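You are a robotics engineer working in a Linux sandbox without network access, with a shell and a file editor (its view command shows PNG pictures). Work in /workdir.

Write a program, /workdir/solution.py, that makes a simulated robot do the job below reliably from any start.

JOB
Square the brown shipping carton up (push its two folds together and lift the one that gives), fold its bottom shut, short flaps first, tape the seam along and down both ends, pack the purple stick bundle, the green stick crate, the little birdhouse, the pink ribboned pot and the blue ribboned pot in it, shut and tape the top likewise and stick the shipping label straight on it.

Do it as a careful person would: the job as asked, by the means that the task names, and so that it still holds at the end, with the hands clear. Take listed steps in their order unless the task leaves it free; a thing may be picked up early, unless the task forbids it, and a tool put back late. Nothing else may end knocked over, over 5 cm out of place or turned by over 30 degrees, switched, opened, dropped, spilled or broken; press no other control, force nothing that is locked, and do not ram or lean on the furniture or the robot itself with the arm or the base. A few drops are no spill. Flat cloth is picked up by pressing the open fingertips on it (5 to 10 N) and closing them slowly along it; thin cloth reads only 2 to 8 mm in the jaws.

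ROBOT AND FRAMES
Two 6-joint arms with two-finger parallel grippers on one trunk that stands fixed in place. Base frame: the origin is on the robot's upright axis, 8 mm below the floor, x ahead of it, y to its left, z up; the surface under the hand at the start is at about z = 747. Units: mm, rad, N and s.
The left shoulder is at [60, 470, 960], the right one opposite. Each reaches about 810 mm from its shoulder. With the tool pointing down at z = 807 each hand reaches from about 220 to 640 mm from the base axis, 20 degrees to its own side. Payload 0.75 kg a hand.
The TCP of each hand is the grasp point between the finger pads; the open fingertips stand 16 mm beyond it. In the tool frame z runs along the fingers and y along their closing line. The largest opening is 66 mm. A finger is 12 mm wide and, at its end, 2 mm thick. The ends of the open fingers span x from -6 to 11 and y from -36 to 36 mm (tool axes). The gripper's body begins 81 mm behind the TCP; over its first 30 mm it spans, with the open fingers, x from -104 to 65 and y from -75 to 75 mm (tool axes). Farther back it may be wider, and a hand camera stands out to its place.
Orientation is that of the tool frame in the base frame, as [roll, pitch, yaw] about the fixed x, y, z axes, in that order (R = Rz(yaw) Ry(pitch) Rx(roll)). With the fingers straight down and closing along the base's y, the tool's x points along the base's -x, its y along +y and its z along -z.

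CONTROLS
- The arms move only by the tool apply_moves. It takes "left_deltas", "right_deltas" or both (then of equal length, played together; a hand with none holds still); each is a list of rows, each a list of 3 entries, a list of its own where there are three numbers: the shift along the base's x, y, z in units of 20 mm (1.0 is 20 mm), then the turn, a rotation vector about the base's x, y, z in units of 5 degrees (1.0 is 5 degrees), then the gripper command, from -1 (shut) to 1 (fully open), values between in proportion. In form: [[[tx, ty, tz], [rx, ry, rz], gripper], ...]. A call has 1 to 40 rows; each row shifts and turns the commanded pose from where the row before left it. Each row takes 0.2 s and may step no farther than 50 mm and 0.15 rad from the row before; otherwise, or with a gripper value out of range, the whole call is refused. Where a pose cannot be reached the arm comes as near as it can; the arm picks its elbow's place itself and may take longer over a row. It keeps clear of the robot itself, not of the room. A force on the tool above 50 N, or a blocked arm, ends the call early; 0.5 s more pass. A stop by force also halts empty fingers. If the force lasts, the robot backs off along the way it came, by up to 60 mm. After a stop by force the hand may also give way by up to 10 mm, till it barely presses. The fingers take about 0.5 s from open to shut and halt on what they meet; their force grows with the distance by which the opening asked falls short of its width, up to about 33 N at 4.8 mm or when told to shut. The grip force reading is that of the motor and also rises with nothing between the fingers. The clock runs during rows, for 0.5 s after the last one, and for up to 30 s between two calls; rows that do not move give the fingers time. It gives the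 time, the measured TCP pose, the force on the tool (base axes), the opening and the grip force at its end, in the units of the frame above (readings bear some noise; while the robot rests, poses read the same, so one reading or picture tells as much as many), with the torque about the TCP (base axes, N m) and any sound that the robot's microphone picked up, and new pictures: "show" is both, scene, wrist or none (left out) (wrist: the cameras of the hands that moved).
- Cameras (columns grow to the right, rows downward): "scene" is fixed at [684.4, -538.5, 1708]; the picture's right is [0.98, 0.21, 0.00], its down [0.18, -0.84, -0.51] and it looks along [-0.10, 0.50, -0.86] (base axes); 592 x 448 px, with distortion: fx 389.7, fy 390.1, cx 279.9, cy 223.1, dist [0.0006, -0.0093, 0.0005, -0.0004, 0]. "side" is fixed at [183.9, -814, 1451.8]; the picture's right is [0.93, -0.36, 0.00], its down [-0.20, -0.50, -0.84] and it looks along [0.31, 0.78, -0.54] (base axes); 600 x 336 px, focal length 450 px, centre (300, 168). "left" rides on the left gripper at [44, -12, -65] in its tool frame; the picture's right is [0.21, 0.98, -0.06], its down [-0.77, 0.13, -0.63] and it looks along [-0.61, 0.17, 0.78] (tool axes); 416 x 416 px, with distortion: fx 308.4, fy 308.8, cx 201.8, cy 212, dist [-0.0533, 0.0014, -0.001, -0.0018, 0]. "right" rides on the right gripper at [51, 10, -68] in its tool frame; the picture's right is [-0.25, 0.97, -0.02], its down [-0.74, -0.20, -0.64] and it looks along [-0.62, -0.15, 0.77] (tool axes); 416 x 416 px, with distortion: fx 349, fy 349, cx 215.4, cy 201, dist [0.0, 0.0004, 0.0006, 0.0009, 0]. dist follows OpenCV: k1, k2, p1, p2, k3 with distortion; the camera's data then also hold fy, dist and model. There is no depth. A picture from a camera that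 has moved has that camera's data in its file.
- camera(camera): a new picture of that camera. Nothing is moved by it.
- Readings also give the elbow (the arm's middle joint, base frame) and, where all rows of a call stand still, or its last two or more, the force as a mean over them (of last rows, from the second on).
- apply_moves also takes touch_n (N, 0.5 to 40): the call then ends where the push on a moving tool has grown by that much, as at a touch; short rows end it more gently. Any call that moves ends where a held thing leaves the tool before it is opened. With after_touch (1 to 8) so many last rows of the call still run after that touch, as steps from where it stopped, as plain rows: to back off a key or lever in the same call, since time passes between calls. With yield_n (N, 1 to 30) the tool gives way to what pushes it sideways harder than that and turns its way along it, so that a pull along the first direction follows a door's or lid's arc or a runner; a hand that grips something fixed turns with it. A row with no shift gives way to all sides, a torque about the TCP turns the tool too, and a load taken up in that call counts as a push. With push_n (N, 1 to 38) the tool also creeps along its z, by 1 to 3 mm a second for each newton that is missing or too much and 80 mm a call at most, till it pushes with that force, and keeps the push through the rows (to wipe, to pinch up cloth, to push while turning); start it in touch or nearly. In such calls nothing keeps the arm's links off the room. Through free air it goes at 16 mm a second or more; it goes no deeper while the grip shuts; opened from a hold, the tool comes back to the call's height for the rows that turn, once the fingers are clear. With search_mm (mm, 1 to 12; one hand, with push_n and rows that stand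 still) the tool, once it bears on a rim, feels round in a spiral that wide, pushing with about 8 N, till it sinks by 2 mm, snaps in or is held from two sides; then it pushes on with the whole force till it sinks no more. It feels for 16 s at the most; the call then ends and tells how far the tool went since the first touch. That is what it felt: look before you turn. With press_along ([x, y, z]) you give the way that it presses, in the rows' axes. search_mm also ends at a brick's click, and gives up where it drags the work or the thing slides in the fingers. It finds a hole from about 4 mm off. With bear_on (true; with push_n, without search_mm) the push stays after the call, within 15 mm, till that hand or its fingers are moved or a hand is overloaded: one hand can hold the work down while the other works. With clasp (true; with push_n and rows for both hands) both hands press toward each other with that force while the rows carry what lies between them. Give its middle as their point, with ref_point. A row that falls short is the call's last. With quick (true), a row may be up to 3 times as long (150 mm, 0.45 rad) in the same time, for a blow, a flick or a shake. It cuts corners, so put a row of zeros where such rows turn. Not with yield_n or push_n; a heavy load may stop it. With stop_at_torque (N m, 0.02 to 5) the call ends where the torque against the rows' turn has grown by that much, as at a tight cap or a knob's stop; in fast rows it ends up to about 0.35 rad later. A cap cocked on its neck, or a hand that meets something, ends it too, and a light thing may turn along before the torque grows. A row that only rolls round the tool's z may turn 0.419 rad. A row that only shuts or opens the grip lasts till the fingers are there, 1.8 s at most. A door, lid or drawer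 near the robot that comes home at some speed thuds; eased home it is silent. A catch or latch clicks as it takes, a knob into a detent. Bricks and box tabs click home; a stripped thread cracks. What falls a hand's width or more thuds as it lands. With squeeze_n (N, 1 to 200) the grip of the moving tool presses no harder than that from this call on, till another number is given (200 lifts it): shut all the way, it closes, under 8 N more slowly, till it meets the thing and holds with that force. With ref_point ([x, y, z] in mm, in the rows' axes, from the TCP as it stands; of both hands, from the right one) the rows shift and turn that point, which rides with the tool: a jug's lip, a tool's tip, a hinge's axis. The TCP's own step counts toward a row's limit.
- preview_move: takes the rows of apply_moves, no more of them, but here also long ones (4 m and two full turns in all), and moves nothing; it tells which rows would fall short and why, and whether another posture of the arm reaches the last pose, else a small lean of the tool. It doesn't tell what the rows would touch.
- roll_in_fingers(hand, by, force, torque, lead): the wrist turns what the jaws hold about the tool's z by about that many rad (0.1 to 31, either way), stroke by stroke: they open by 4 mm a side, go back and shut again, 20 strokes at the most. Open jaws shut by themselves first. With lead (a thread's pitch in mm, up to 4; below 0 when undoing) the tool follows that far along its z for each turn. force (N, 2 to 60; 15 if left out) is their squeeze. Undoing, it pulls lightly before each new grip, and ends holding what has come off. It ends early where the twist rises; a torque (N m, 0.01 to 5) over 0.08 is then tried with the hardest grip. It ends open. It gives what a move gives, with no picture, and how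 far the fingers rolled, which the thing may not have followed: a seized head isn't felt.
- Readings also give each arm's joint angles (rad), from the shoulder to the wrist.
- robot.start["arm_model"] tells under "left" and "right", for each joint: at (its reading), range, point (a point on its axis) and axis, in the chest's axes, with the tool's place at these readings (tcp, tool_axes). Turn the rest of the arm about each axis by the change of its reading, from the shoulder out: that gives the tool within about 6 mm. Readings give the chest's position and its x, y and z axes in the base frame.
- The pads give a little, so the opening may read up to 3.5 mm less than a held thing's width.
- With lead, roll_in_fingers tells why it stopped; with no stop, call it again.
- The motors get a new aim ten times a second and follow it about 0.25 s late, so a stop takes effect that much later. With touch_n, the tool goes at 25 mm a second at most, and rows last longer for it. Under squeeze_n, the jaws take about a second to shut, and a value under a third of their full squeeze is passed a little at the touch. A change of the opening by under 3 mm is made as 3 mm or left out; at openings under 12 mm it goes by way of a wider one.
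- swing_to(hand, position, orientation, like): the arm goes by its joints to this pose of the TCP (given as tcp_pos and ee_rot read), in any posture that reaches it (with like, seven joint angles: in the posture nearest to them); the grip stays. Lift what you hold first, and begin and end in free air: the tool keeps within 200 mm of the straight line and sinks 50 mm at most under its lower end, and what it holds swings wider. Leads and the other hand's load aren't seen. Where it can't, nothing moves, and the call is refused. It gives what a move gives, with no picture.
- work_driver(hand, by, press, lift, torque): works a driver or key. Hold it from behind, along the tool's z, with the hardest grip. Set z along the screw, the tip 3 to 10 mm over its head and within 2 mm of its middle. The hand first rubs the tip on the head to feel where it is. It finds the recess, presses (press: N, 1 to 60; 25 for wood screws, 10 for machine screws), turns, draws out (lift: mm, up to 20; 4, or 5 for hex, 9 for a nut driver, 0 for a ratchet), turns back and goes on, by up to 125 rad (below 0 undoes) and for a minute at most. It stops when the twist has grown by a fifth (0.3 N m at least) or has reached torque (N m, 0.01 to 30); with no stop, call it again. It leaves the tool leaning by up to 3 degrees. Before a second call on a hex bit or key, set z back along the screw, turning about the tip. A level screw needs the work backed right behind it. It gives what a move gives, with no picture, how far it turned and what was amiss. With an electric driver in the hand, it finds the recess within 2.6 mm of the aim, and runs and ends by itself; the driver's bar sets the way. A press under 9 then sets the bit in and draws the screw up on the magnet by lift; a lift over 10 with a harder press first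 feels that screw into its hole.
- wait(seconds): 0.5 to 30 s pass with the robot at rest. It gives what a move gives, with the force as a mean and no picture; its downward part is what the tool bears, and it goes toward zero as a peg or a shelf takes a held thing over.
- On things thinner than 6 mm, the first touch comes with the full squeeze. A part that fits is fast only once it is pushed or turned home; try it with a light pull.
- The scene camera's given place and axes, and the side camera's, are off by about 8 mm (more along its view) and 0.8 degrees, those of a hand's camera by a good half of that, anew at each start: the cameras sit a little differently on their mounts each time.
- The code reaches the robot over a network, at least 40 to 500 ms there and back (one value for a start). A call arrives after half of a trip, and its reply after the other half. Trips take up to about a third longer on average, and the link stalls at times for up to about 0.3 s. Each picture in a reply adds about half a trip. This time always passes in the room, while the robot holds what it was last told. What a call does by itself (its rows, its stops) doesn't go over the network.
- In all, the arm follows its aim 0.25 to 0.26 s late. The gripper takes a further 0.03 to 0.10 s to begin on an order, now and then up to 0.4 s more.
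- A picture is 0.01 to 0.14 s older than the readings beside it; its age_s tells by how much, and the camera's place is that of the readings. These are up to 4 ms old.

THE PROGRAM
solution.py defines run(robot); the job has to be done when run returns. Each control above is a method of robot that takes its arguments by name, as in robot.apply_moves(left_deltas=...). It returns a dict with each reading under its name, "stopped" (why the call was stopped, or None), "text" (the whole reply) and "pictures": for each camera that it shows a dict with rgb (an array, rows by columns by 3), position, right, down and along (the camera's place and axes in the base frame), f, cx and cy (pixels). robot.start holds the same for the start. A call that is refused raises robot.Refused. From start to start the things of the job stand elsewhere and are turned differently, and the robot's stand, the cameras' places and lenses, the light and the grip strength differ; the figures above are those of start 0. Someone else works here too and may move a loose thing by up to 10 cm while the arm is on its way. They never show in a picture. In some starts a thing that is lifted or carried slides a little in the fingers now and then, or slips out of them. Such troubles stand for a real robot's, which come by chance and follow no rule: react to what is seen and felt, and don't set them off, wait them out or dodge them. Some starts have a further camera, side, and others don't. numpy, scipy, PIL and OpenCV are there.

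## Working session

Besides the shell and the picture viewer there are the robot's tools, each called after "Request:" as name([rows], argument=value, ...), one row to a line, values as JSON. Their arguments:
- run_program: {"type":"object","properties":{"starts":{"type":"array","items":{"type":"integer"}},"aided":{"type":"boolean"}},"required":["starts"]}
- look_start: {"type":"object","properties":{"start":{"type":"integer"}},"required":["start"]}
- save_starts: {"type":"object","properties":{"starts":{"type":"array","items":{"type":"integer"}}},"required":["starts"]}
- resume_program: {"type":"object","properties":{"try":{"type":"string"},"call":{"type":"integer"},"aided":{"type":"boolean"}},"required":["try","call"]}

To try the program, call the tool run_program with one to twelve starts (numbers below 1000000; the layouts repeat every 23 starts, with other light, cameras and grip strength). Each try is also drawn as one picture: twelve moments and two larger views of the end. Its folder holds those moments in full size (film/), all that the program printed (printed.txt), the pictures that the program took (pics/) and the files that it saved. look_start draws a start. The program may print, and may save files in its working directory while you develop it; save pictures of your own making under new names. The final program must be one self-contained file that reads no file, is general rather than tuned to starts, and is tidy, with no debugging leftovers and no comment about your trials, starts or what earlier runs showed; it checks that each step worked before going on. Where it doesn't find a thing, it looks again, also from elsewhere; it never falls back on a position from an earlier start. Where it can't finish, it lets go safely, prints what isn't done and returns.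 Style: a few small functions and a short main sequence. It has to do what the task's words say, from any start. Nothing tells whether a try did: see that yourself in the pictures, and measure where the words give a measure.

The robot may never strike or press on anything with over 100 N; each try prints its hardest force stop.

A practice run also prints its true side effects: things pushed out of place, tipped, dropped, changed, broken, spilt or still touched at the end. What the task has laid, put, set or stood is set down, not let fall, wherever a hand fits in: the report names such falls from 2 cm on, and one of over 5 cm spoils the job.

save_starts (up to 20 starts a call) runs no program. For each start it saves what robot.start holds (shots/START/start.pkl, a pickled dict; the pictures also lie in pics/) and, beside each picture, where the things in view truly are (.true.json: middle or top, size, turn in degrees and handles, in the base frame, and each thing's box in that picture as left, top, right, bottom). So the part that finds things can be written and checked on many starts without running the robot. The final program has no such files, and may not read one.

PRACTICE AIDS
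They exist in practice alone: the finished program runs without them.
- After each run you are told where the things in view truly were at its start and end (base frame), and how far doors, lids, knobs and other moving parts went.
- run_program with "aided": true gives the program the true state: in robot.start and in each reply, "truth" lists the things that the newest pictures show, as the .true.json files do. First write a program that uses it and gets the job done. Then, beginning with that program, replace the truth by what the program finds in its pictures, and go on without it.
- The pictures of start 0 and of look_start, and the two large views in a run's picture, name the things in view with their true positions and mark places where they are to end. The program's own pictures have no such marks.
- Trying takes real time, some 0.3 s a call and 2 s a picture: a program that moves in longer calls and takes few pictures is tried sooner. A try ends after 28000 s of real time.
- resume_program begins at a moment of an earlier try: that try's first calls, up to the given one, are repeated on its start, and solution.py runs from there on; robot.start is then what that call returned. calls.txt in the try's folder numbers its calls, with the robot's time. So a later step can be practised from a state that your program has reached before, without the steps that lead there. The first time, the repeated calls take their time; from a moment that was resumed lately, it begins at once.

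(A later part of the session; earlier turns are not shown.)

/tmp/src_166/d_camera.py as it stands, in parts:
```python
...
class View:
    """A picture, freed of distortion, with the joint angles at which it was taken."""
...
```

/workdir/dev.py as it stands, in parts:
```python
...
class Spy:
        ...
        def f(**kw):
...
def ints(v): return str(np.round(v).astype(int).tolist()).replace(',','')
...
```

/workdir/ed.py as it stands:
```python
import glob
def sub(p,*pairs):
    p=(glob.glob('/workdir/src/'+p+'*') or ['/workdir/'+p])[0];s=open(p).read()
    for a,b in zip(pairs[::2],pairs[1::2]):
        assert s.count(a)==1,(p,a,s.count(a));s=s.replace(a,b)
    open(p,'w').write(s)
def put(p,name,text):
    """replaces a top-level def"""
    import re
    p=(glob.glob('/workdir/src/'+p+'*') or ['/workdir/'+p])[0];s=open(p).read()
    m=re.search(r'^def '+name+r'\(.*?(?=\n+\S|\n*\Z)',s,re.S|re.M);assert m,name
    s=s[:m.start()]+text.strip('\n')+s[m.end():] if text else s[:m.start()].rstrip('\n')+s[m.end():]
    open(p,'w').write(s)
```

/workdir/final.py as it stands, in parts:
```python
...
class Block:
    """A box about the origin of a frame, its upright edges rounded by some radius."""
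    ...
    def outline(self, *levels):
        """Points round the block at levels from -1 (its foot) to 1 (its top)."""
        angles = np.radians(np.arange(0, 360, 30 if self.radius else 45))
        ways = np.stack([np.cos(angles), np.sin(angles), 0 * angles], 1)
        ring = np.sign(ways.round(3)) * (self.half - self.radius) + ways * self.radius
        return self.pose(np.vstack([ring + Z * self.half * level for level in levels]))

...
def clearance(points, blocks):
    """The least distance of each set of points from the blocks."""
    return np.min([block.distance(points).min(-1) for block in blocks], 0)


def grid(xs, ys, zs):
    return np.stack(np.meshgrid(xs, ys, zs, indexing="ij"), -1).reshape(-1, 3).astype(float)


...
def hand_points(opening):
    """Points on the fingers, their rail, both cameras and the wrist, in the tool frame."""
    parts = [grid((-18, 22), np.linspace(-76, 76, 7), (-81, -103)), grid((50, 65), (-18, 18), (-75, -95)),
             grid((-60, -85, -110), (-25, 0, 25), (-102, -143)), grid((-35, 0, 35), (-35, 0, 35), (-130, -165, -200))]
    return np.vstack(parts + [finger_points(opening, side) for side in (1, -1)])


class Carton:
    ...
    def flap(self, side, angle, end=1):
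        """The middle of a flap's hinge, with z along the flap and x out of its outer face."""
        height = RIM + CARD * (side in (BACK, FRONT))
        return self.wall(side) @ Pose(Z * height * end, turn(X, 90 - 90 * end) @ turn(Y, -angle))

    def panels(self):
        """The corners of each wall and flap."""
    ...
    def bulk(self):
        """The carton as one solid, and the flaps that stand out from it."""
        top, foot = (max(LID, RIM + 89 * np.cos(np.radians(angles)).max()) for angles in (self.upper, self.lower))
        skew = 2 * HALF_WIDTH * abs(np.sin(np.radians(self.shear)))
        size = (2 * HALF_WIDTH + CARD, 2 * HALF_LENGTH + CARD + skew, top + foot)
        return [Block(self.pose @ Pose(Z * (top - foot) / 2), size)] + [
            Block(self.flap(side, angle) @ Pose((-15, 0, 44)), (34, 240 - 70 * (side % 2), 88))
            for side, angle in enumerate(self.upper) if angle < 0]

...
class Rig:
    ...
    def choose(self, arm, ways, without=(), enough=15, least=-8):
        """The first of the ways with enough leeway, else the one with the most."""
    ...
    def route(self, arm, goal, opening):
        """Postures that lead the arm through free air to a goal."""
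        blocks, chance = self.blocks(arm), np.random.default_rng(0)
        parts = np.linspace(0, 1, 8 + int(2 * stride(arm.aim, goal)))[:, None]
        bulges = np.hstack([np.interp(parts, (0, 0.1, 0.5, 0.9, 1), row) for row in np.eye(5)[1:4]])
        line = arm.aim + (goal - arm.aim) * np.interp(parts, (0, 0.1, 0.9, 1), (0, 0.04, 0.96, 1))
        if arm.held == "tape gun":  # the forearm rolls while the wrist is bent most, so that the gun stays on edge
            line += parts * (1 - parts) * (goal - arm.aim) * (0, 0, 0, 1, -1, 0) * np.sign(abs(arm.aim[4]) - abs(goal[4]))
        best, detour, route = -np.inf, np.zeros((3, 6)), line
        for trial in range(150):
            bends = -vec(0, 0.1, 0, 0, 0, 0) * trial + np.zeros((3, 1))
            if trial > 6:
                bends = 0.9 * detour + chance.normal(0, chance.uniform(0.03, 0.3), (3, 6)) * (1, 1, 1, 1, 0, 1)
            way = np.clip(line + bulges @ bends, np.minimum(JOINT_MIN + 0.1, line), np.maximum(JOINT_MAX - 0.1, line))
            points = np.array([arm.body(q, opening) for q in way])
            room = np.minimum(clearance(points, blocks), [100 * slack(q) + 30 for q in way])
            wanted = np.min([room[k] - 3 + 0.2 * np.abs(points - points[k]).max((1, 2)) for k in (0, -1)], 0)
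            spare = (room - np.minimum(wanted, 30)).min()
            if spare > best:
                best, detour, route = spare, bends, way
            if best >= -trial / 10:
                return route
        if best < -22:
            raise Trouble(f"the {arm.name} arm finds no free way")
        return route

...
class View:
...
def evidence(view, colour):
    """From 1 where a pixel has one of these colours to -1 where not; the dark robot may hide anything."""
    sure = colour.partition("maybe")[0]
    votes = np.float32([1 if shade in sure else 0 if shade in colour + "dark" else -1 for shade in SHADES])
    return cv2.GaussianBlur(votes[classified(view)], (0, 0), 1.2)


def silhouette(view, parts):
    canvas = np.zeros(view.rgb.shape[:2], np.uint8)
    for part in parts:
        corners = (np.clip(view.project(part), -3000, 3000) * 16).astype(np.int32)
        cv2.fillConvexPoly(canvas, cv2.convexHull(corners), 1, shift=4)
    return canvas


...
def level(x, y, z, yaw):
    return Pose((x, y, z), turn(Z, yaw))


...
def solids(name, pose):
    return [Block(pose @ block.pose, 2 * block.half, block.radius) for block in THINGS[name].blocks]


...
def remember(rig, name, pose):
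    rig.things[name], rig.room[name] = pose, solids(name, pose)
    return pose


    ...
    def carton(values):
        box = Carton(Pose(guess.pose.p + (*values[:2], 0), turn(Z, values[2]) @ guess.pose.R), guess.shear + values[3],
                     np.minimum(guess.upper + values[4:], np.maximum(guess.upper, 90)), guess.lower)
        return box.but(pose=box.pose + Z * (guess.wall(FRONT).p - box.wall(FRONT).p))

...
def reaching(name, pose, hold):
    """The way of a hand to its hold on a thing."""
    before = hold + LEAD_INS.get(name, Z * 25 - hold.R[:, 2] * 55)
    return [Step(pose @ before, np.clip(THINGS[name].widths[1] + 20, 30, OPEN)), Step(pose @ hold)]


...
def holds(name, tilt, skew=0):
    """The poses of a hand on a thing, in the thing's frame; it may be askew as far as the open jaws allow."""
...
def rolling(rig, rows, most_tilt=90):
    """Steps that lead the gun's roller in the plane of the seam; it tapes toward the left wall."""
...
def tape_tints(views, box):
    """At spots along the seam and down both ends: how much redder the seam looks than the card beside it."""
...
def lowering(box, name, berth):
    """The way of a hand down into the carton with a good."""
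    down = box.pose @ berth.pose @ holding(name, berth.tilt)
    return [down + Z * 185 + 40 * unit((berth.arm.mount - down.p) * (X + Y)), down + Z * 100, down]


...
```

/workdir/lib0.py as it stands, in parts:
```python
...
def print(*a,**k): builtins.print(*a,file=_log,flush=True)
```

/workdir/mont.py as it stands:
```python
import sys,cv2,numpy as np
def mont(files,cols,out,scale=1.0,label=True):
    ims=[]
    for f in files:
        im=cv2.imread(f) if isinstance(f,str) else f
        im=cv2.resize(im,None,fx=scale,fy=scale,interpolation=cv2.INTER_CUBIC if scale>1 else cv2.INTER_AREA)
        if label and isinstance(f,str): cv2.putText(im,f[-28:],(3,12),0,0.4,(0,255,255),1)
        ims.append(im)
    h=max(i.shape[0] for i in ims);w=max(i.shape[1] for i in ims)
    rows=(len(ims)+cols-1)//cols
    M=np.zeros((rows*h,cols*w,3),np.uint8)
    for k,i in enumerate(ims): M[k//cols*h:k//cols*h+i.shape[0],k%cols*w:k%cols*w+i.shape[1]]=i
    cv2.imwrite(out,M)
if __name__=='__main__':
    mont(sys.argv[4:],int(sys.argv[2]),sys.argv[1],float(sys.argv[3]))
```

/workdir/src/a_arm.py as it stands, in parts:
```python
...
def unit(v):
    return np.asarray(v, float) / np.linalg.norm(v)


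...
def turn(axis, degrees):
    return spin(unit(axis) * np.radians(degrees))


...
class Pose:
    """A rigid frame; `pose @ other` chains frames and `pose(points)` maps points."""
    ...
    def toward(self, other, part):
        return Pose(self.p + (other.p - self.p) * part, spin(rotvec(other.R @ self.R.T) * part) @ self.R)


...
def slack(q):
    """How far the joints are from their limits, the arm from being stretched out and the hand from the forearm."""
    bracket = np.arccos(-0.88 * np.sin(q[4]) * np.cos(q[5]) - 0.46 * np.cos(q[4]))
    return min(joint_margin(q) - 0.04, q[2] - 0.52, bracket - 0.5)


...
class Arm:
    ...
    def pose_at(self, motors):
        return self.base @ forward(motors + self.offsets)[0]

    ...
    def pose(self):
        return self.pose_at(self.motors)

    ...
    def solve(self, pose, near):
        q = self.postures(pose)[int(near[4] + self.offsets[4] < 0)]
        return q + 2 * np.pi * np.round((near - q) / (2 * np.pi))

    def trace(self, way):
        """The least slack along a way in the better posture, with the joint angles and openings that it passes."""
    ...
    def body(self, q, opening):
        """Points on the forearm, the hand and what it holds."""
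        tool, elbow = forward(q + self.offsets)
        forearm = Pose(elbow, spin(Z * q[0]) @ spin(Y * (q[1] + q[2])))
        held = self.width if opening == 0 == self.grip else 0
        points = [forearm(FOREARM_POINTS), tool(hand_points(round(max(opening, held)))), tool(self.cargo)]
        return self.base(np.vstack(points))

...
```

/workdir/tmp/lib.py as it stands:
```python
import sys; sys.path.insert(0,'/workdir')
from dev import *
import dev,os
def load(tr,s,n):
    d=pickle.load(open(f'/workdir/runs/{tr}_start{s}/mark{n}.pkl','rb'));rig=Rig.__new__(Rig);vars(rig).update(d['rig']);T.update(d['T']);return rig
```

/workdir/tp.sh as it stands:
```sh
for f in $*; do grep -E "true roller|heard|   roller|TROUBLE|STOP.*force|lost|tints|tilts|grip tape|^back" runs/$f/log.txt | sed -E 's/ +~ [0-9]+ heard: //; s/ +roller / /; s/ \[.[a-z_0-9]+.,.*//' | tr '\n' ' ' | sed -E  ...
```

```bash
cd /workdir; P=runs/166_start124/pics; python3 mont.py tmp/m.png 4 0.8 $P/928_left.png $P/945_left.png $P/951_left.png $P/956_left.png $P/971_left.png $P/976_left.png $P/982_right.png runs/166_start127/pics/752_scene.png
```

```text
(no output)
```

View /workdir/tmp/m.png

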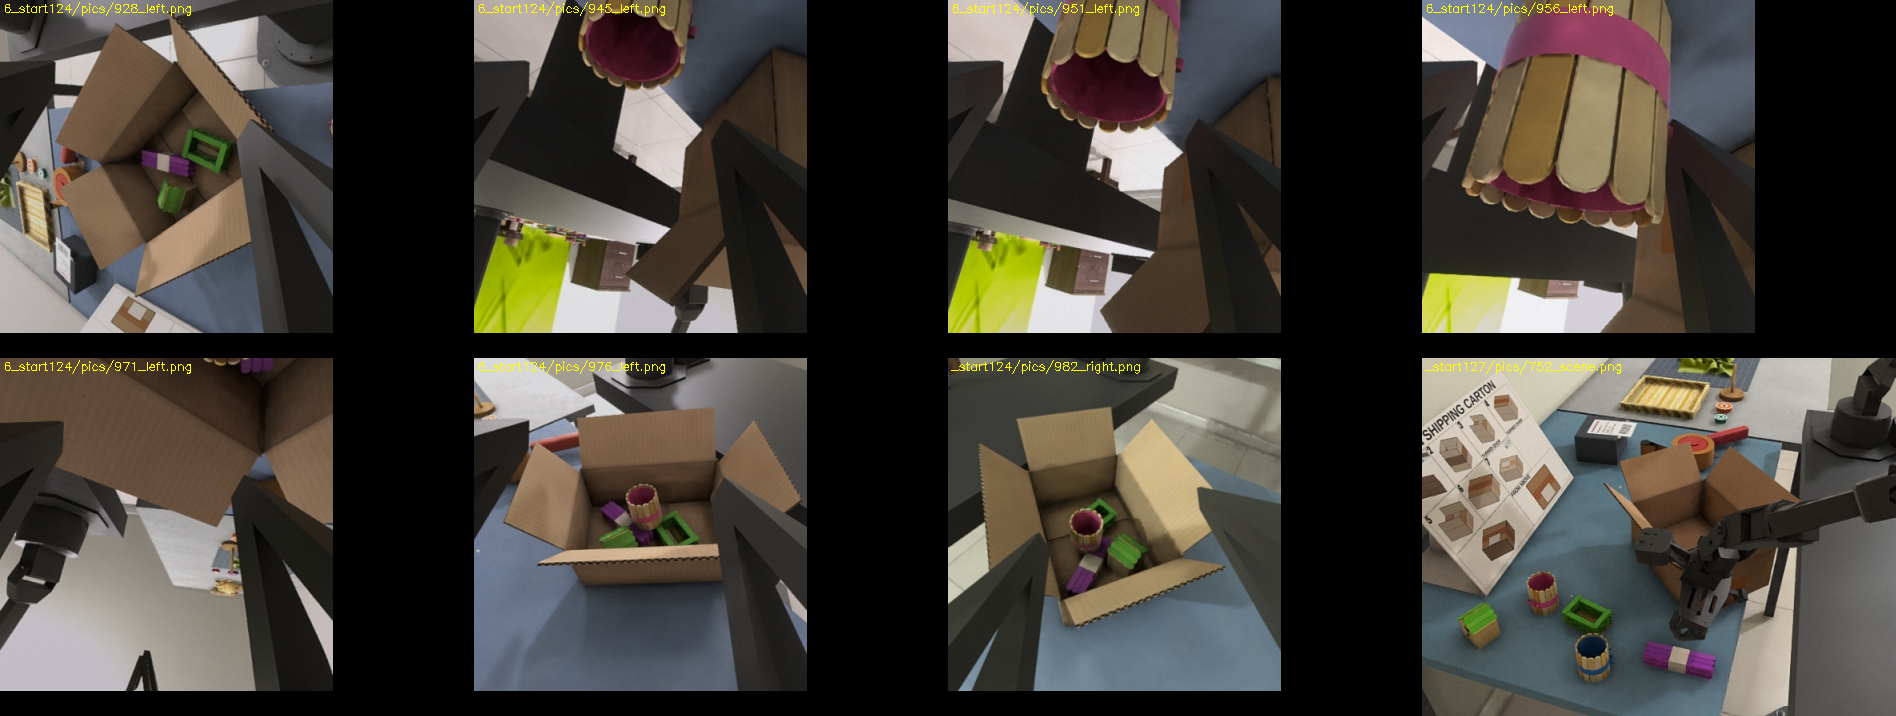

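```bash
cd /workdir; sed -n '/^class View/,/def sample/p' src/d_camera.py; cat runs/166_start124/pics/956_left.json | tr -d ' \n' | cut -c1-400; cat > tmp/q9.py <<'E'
from lib import *
import json
rig=load(166,124,637);v,g,b=pickle.load(open('/workdir/runs/166_start124/box0874.pkl','rb'));rig.carton=b;rig.room['carton']=b.bulk()
ims=[]
for n in (945,951,956):
  d=json.load(open(f'/workdir/runs/166_start124/pics/{n}_left.json'));d['rgb']=cv2.imread(f'/workdir/runs/166_start124/pics/{n}_left.png')[...,::-1].copy()
  v=View(rig.left.camera,d);im=v.rgb.copy();cv2.drawContours(im,cv2.findContours(silhouette(v,b.panels()),cv2.RETR_LIST,cv2.CHAIN_APPROX_NONE)[0],-1,(0,255,0),1);ims.append(im)
cv2.imwrite('/workdir/tmp/m.png',np.hstack(ims)[...,::-1])
E
python3 tmp/q9.py
```

```text
class View:
    """A picture, freed of distortion, with the joint angles at which it was taken."""

    def __init__(self, camera, picture):
        self.camera, self.motors, self.opening = camera, camera.arm.motors, round(camera.arm.width)
        self.rgb = cv2.remap(picture["rgb"], *camera.maps, cv2.INTER_CUBIC, borderMode=cv2.BORDER_REPLICATE)
        self.update()

    def update(self):
        self.pose = self.camera.arm.pose_at(self.motors) @ self.camera.mount
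        self.focal = self.camera.focal * self.camera.zoom
        self.unproject = self.pose.R @ np.linalg.inv(lens(self.focal, self.camera.centre))

    def project(self, points):
        local = (points - self.pose.p) @ self.pose.R
        return local[..., :2] / np.maximum(local[..., 2:], 5) * self.focal + self.camera.centre

    def sample(self, picture, points):
{"position":[361.3,244.5,814.8],"right":[0.825,-0.5479,-0.1385],"down":[-0.0779,-0.3531,0.9323],"along":[-0.5598,-0.7583,-0.334],"f":319.3,"cx":208.0,"cy":203.4,"fy":319.6,"dist":[-0.0298,0.0012,-0.0014,0.0013,0],"model":"radial","age_s":0.039}
```

View /workdir/tmp/m.png

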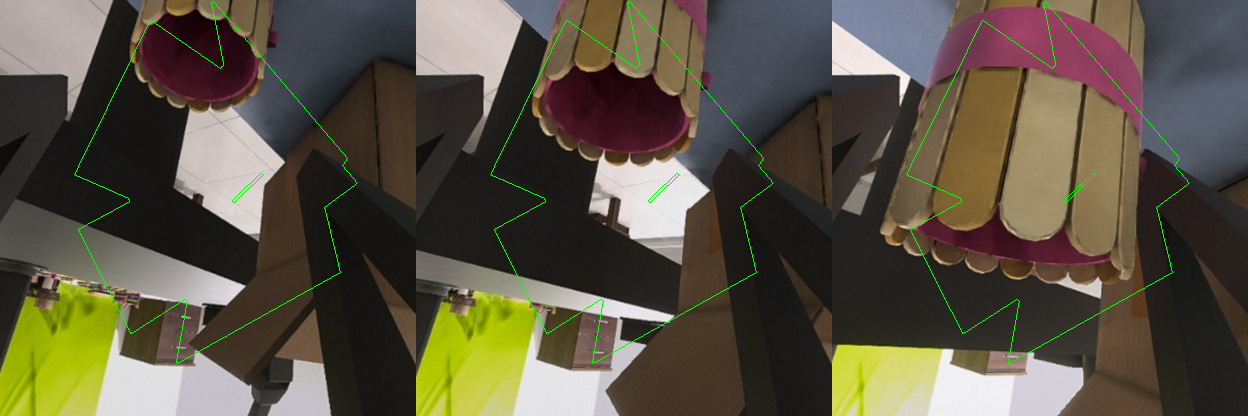

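```bash
cd /workdir; cat > tmp/q9.py <<'E'
from lib import *
import json
rig=load(166,124,637);v,g,b=pickle.load(open('/workdir/runs/166_start124/box0874.pkl','rb'));rig.carton=b;rig.room['carton']=b.bulk()
for n in list(GOODS)[:3]: del rig.room[n]
name='pink ribboned pot';a=rig.left;pose=remember(rig,name,level(304,186,739,0))
way=rig.choose(a,[reaching(name,pose,h) for h in holds(name,-30)],[name],15)
ims=[]
for n,part in ((945,0),(951,.42),(956,1)):
  d=json.load(open(f'/workdir/runs/166_start124/pics/{n}_left.json'));d['rgb']=cv2.imread(f'/workdir/runs/166_start124/pics/{n}_left.png')[...,::-1].copy()
  P=way[0].to.toward(way[1].to,part);a.motors=a.solve(P,a.trace(way)[1][0][0]);v=View(a.camera,d);print(ints(v.pose.p),d['position'],v.pose.R[:,2]*10,d['along'])
  im=v.rgb.copy();cv2.drawContours(im,cv2.findContours(silhouette(v,b.panels()),cv2.RETR_LIST,cv2.CHAIN_APPROX_NONE)[0],-1,(0,255,0),1);ims.append(im)
cv2.imwrite('/workdir/tmp/m.png',cv2.resize(np.hstack(ims)[...,::-1],None,fx=.7,fy=.7))
hold=pose.inv@way[1].to;a.held=name;a.hold=hold;a.cargo=np.vstack([k.outline(-1,1) for k in solids(name,hold.inv)]);del rig.room[name];a.grip=0;a.width=49
a.aim=a.solve(way[1].to+Z*70,a.motors)
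low=lowering(b,name,Berth(a,-30,Pose((-48,0,FLOOR),turn(Z,-150)),0,0));rows=a.trace(low)[1];goal=rows[0][0]
E=[b.flap(s,b.upper[s])(grid((0,),np.linspace(-1,1,41)*(118-35*(s%2)),(0,20,40,60,75,86))) for s in range(4)]
for q in [*rig.route(a,goal,0),*[r[0] for r in rows]]:
  B=a.body(q,0);t=cKDTree(B);D=[t.query(e)[0] for e in E];s=np.argmin([d.min() for d in D])
  print(ints(np.degrees(q)),ints(a.pose_at(q).p),'%.0f'%clearance(B,b.bulk()),s,'%.0f'%D[s].min(),ints(a.pose_at(q).inv(E[s][D[s].argmin()])))
E
python3 tmp/q9.py | awk 'NR<=3 || $10<45'
```

```text
[372 254 888] [383.9, 261.7, 891.7] [-5.8 -7.3 -3.5] [-0.5606, -0.7568, -0.3362]
[363 247 858] [373.6, 256.2, 860.0] [-5.8 -7.3 -3.5] [-0.5627, -0.7546, -0.3376]
[351 237 816] [361.3, 244.5, 814.8] [-5.8 -7.3 -3.5] [-0.5598, -0.7583, -0.334]
[-34 20 110 -34 62 124] [304 186 853] 22 1 25 [-45 52 -26]
[-55 32 64 -27 65 58] [318 -46 974] 22 2 78 [-22 -47 114]
[-55 32 64 -27 65 58] [318 -46 974] 22 2 78 [-22 -47 114]
[-55 35 63 -27 63 59] [322 -55 953] 1 2 62 [-11 -42 101]
[-55 38 62 -27 62 59] [327 -64 932] -21 2 46 [-4 -33 89]
[-55 42 60 -28 60 60] [331 -73 910] -42 2 31 [4 -23 77]
[-56 45 57 -28 59 60] [336 -82 889] -63 2 15 [-2 -24 57]
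[-56 47 59 -29 57 62] [336 -82 869] -65 2 21 [-12 -24 40]
[-56 48 60 -29 54 63] [336 -82 849] -65 2 14 [-17 -35 19]
[-56 50 61 -30 52 65] [336 -82 829] -71 2 14 [-25 -40 0]
[-56 52 61 -31 50 66] [336 -82 809] -81 2 15 [-32 -45 -18]
[-56 53 62 -32 48 68] [336 -82 789] -79 2 15 [-37 -55 -39]
```

View /workdir/tmp/m.png

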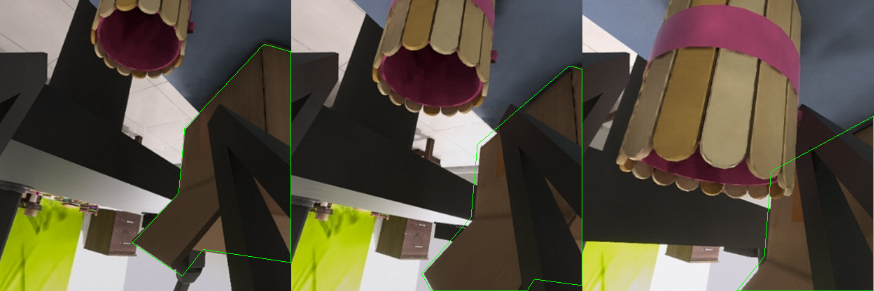

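```bash
cd /workdir; cat >> tmp/q9.py <<'E'
print('lift',[round(clearance((way[1].to+Z*h)(hand_points(49)),b.bulk())) for h in range(0,71,10)])
E
python3 tmp/q9.py | tail -1; cat > tmp/q7.py <<'E'
from lib import *
ims=[]
for n in (1012,1371):
  V,g,b=pickle.load(open(f'/workdir/runs/166_start129/box{n}.pkl','rb'));print(ints(tape_tints(V,b)*100))
  spot=b.pose@Pose((0,HALF_LENGTH+2,LID),turn(X,-90));print([round(unit(v.pose.p-spot.p)@spot.R[:,2],2) for v in V])
  v=max(V,key=lambda v:unit(v.pose.p-spot.p)@spot.R[:,2]);ims+=[v.rgb,(np.dstack([evidence(v,"brown pale red")]*3)*255).clip(0,255).astype(np.uint8)]
cv2.imwrite('/workdir/tmp/m.png',np.hstack(ims)[...,::-1])
E
python3 tmp/q7.py; grep -n "reaching\|pick_up" src/*.py | cut -c1-170
```

```text
lift [19, 21, 20, 20, 20, 20, 20, 22]
[19 19 19 19 19 19 20 21 21 21 20 20 19 19 19 19 19 19 21 18 17 17 0 20 19]
[np.float64(-0.04), np.float64(0.54), np.float64(-0.83), np.float64(-0.55)]
[19 19 19 19 19 19 19 21 21 21 20 20 19 19 19 19 19 19 19 18 16 16 20 19 19]
[np.float64(-0.04), np.float64(0.54), np.float64(-0.83), np.float64(-0.55)]
src/f_carry.py:56:def reaching(name, pose, hold):
src/f_carry.py:76:    return max(rig.leeway(arm, reaching(name, pose, hold), blocks) for hold in holds(name, tilt))
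src/f_carry.py:82:        before, grip = reaching(name, rig.things[name], hold)
src/f_carry.py:99:def pick_up(rig, arm, name, grips, onward=()):
src/f_carry.py:102:        ways = (reaching(name, pose, hold) + [pose @ (hold + shift) for shift in onward] for hold in grips)
src/f_carry.py:153:    rig.go(arm, reaching(name, pose, hold)[0].to, speed=80)
src/i_tape.py:42:    pick_up(rig, right, "tape gun", [GUN_GRIP])
src/j_pack.py:72:    pick_up(rig, arm, name, holds(name, berth.tilt))
src/k_label.py:37:    pick_up(rig, right, "label", grips, PEELING)
src/l_clear.py:31:    return rig.leeway(bare, reaching(name, pose, hold), rig.blocks(arm, (name, "other arm"))) > least
src/l_clear.py:84:                pick_up(rig, arm, name, fitting)
src/m_main.py:23:        pick_up(rig, rig.right, "tape gun", holds("tape gun", 0)[1:])
```

View /workdir/tmp/m.png

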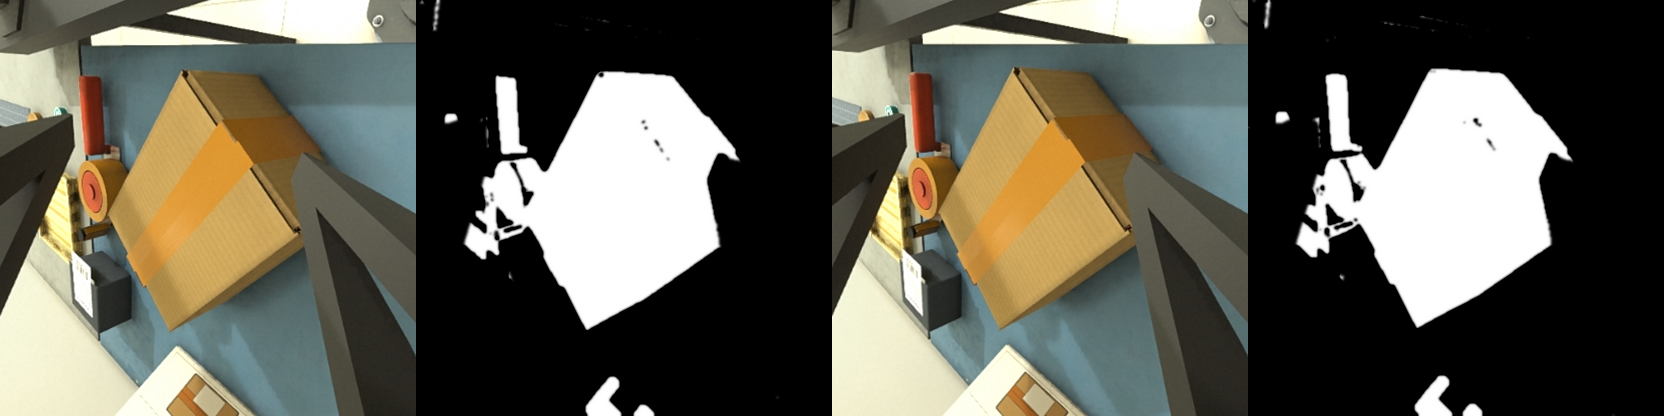

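```bash
cd /workdir; python3 tmp/q9.py | sed -n '4,40p' | awk 'NR<14 || NR%3==0'; grep -n "def evidence" -B22 -A22 src/d_camera.py
```

```text
[-34 20 110 -34 62 124] [304 186 853] 22 1 25 [-45 52 -26]
[-43 -2 106 -43 62 119] [264 107 1038] 71 1 84 [71 -43 103]
[-51 -19 102 -49 62 113] [181 104 1190] 229 1 242 [173 -138 190]
[-49 -18 103 -44 62 106] [203 112 1161] 199 1 212 [154 -96 188]
[-48 -16 104 -38 62 98] [224 122 1133] 173 1 184 [131 -61 183]
[-46 -15 105 -33 63 91] [244 135 1107] 149 1 160 [94 -34 181]
[-44 -13 106 -28 63 83] [263 151 1082] 123 1 136 [60 -16 172]
[-43 -11 107 -22 63 75] [281 169 1058] 100 1 111 [36 1 156]
[-41 -10 108 -17 63 68] [298 189 1037] 85 1 92 [2 6 142]
[-40 -8 109 -12 63 60] [313 210 1017] 85 1 87 [-42 -6 127]
[-42 -6 105 -15 64 58] [312 181 1027] 71 1 79 [-3 -7 129]
[-43 -3 101 -18 64 55] [310 152 1037] 66 1 84 [33 -6 127]
[-45 -1 97 -22 64 53] [305 123 1046] 74 1 95 [49 -22 132]
[-49 5 89 -28 64 48] [291 67 1067] 94 1 117 [118 0 115]
[-54 20 73 -32 65 49] [292 -18 1042] 86 1 117 [129 -65 83]
[-55 35 63 -27 63 59] [322 -55 953] 1 2 62 [-11 -42 101]
[-56 45 57 -28 59 60] [336 -82 889] -63 2 15 [-2 -24 57]
[-56 50 61 -30 52 65] [336 -82 829] -71 2 14 [-25 -40 0]
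lift [19, 21, 20, 20, 20, 20, 20, 22]
```

```bash
cd /workdir; python3 - <<'E'
from ed import *
sub('c_','''            points = np.array([arm.body(q, opening) for q in way])
            room = np.minimum(clearance(points, blocks), [100 * slack(q) + 30 for q in way])
''','''            fine = [q for a, b in zip(way, way[1:]) for q in np.linspace(a, b, 2 + int(15 * np.abs(b - a)[:3].max()))[:-1]]
            points = np.array([arm.body(q, opening) for q in fine + [goal]])
            room = np.minimum(clearance(points, blocks), [100 * slack(q) + 30 for q in fine + [goal]])
''')
sub('b_','Block(self.flap(side, angle) @ Pose((-15, 0, 44)), (34, 240 - 70 * (side % 2), 88))','Block(self.flap(side, angle) @ Pose((-12, 0, 47)), (40, 254 - 70 * (side % 2), 94))')
E
time python3 tmp/q9.py | sed -n '4,40p' | awk 'NR<9'; grep -n "def evidence" -B24 -A16 src/*.py | cut -d- -f3-
```

```text
[-39 7 132 -50 25 82] [304 186 853] 32 1 44 [-73 3 -10]
[-24 -3 138 -54 26 87] [340 263 884] 93 1 107 [-103 -74 40]
[-12 -13 144 -57 27 90] [352 327 911] 153 1 167 [-110 -141 80]
[-19 -15 139 -57 29 87] [352 275 955] 99 0 113 [-69 -32 134]
[-27 -18 134 -57 32 83] [338 224 1003] 71 1 84 [21 -66 115]
[-34 -20 129 -57 34 79] [309 178 1053] 92 1 106 [95 -24 118]
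[-42 -23 124 -57 37 75] [269 140 1105] 133 1 152 [163 4 119]
[-50 -25 118 -57 39 71] [218 113 1158] 187 1 207 [218 7 135]


def balance(camera, views):
    """Takes a camera's grey from its own fingers, the only part of its pictures that is always dark."""
    pictures = np.array([view.rgb for view in views if view.camera is camera])
    brightest = pictures.max((0, 3))
    fingers = ndimage.binary_erosion(brightest < cv2.threshold(brightest, 0, 1, cv2.THRESH_OTSU)[0], iterations=5)
    camera.grey = pictures[:, fingers].mean((0, 1))


@lru_cache(64)
def classified(view):
    """Each pixel's place in the list of shades; the camera's own fingers count as dark."""
    rgb = (cv2.GaussianBlur(view.rgb, (0, 0), 0.6) / view.camera.grey + 0.03).astype(np.float32)
    tint = np.log(rgb[..., ::2] / rgb[..., 1:2])
    nearest = np.argmin([((tint - colour) ** 2).sum(-1) for colour in COLOURS.values()], 0)
    dark = ndimage.binary_opening((nearest == 0) & (rgb[..., 1] < 1.9), iterations=2)
    white = cv2.morphologyEx(np.uint8((nearest <= 1) & (rgb[..., 0] > 2.6)), cv2.MORPH_CLOSE, np.ones((7, 7)))
    tool = view.camera.arm.pose_at(view.motors)
    fingers = silhouette(view, [tool(finger_points(view.opening, side)[:30]) for side in (1, -1)])
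    return np.select([fingers > 0, white > 0, dark], [SHADES.index(shade) for shade in ("dark", "white", "dark")], nearest)


@lru_cache(64)
src/e_sight.py:34:def evidence(view, colour):
    """From 1 where a pixel has one of these colours to -1 where not; the dark robot may hide anything."""
    sure = colour.partition("maybe")[0]
    votes = np.float32([1 if shade in sure else 0 if shade in colour + "dark" else -1 for shade in SHADES])
    return cv2.GaussianBlur(votes[classified(view)], (0, 0), 1.2)


def silhouette(view, parts):
    canvas = np.zeros(view.rgb.shape[:2], np.uint8)
    for part in parts:
        corners = (np.clip(view.project(part), -3000, 3000) * 16).astype(np.int32)
        cv2.fillConvexPoly(canvas, cv2.convexHull(corners), 1, shift=4)
    return canvas


def support(views, colour, parts):
    """How many pixels speak for a body of these convex parts, less those that speak against it."""
real	0m1.038s
user	0m1.165s
sys	0m0.059s
```

```bash
cd /workdir; sh tp.sh 166_start125 | cut -c1-330; grep -h "gun True\|sag" runs/166_start125/log.txt | tr '\n' ';'; ls runs/166_start125/mark*; cat > tmp/q9.py <<'E'
from lib import *
import glob
ns=sorted(int(f.split('mark')[1][:-4]) for f in glob.glob('/workdir/runs/166_start125/mark*.pkl'))
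rig=load(166,125,[n for n in ns if n>430][0]);a=rig.right;print(rig.carton.pose.p,rig.carton.pose.yaw)
for rows in (RETURNING,[(60,70,10),(-100,70,-15)]):
  q=a.aim;P=a.goal;print(ints(np.degrees(q)))
  for s in rolling(rig,rows):
    for part in (.25,.5,.75,1): q=a.solve(P.toward(s.to,part),q);print(ints(np.degrees(q)[3:]),end='')
    P=s.to
  print()
E
python3 tmp/q9.py
```

```text
lost at [0 1 71] TROUBLE the blue ribboned pot slipped from the fingers
 21.6 true [15 -184 34] tilts -42 -42 -42 -42 68 78 78 r [1 -129 -35] 1.4 1 r [0 -129 -8] 1.4 1 r r rrr [-1 -44 13] 0.4 1 rr [-3 24 14] 0.4 1 rr rr [0 154 5] 0.0 1 r [2 135 -12] 0.7 1 r [1 128 -35] 1.8 1 snap TROUBLE the tape gun finds no room on the table
 21.6 true [25 -181 35] tilts -42 -42 -42 -42 68 78 78 r [1 -129 -33] 1.4 1 r [0 -129 -7] 1.4 1 r r rrr [-2 -38 14] 0.4 1 rr [0 25 15] 0.4 1 rr rr [0 157 1] 0.0 1 r [2 134 -13] 1.4 1 r [2 132 -26] 1.8 1 snap TROUBLE the right arm cannot reach [ 513. -161. 1185.]
 21.6 true [12 -178 31] tilts -42 -42 -42 -42 68 78 78 r [0 -128 -30] 2.2 1 [2 -129 0] 2.2 1 r [2 -129 2] 2.2 1.25 r r rrrr [0 -39 18] 0.7 1 rr [-2 29 18] 0.4 1 rr r r [1 155 3] 0.0 1 r [1 134 -12] 1.8 1 r [3 134 -22] 2.5 1 snap TROUBLE the tape gun finds no room on the table
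 21.6 true [34 -184 36] tilts -42 -42 -42 -42 68 78 78 r [1 -129 -33] 1.4 1 r [1 -128 -9] 1.4 1 r r rrr [-2 -41 15] 0.4 1 rr [-1 27 15] 0.4 1 rr rr [0 156 7] 0.0 1 r [2 135 -13] 1.1 1 r [3 133 -31] 1.4 1 snap TROUBLE the right arm cannot reach [ 513. -161. 1185.]
 21.6 true [24 -186 33] tilts -42 -42 -42 -42 68 78 78 r [2 -128 -32] 1.4 1 r [1 -128 -8] 1.4 1 r r rrr [-1 -46 14] 0.4 1 rr [-4 26 13] 0.4 1 rr rr [-2 155 7] 0.0 1 r [2 134 -10] 1.1 1 r [2 130 -29] 1.8 1 snap TROUBLE the right arm cannot reach [ 515. -160. 1185.] 

   sag -14 1.09;      gun True centre [-1 -3 -5] dip -3 swing 0;      gun True centre [0 -5 -7] dip -4 swing -10;   sag -25 0.98;      gun True centre [0 -4 -9] dip -6 swing -1;      gun True centre [1 -2 -9] dip -8 swing -1;   sag -11 0.93;      gun True centre [4 -4 -5] dip -2 swing -0;      gun True centre [6 -1 -5] dip -2 swing -2;   sag -32 0.71;      gun True centre [-1 -4 -9] dip -9 swing 0;      gun True centre [0 -1 -10] dip -10 swing -1;   sag -25 0.93;      gun True centre [-2 -4 -8] dip -6 swing 0;      gun True centre [1 -5 -9] dip -6 swing -8;runs/166_start125/mark141.pkl
runs/166_start125/mark164.pkl
runs/166_start125/mark174.pkl
runs/166_start125/mark277.pkl
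runs/166_start125/mark299.pkl
runs/166_start125/mark422.pkl
runs/166_start125/mark512.pkl
runs/166_start125/mark602.pkl
runs/166_start125/mark696.pkl
runs/166_start125/mark784.pkl
[390.6 -34.1 885.6] 46.56117440582569
[83 13 80 102 -41 -113]
[101 -37 -110][101 -32 -107][101 -27 -105][102 -22 -105][103 -12 -100][222 -2 -214][273 -13 -261][274 -23 -257]
[83 13 80 102 -41 -113]
[100 -37 -108][98 -32 -104][95 -27 -99][92 -22 -94][83 -12 -80][-6 -4 14][-69 -13 81][-77 -23 93]
```

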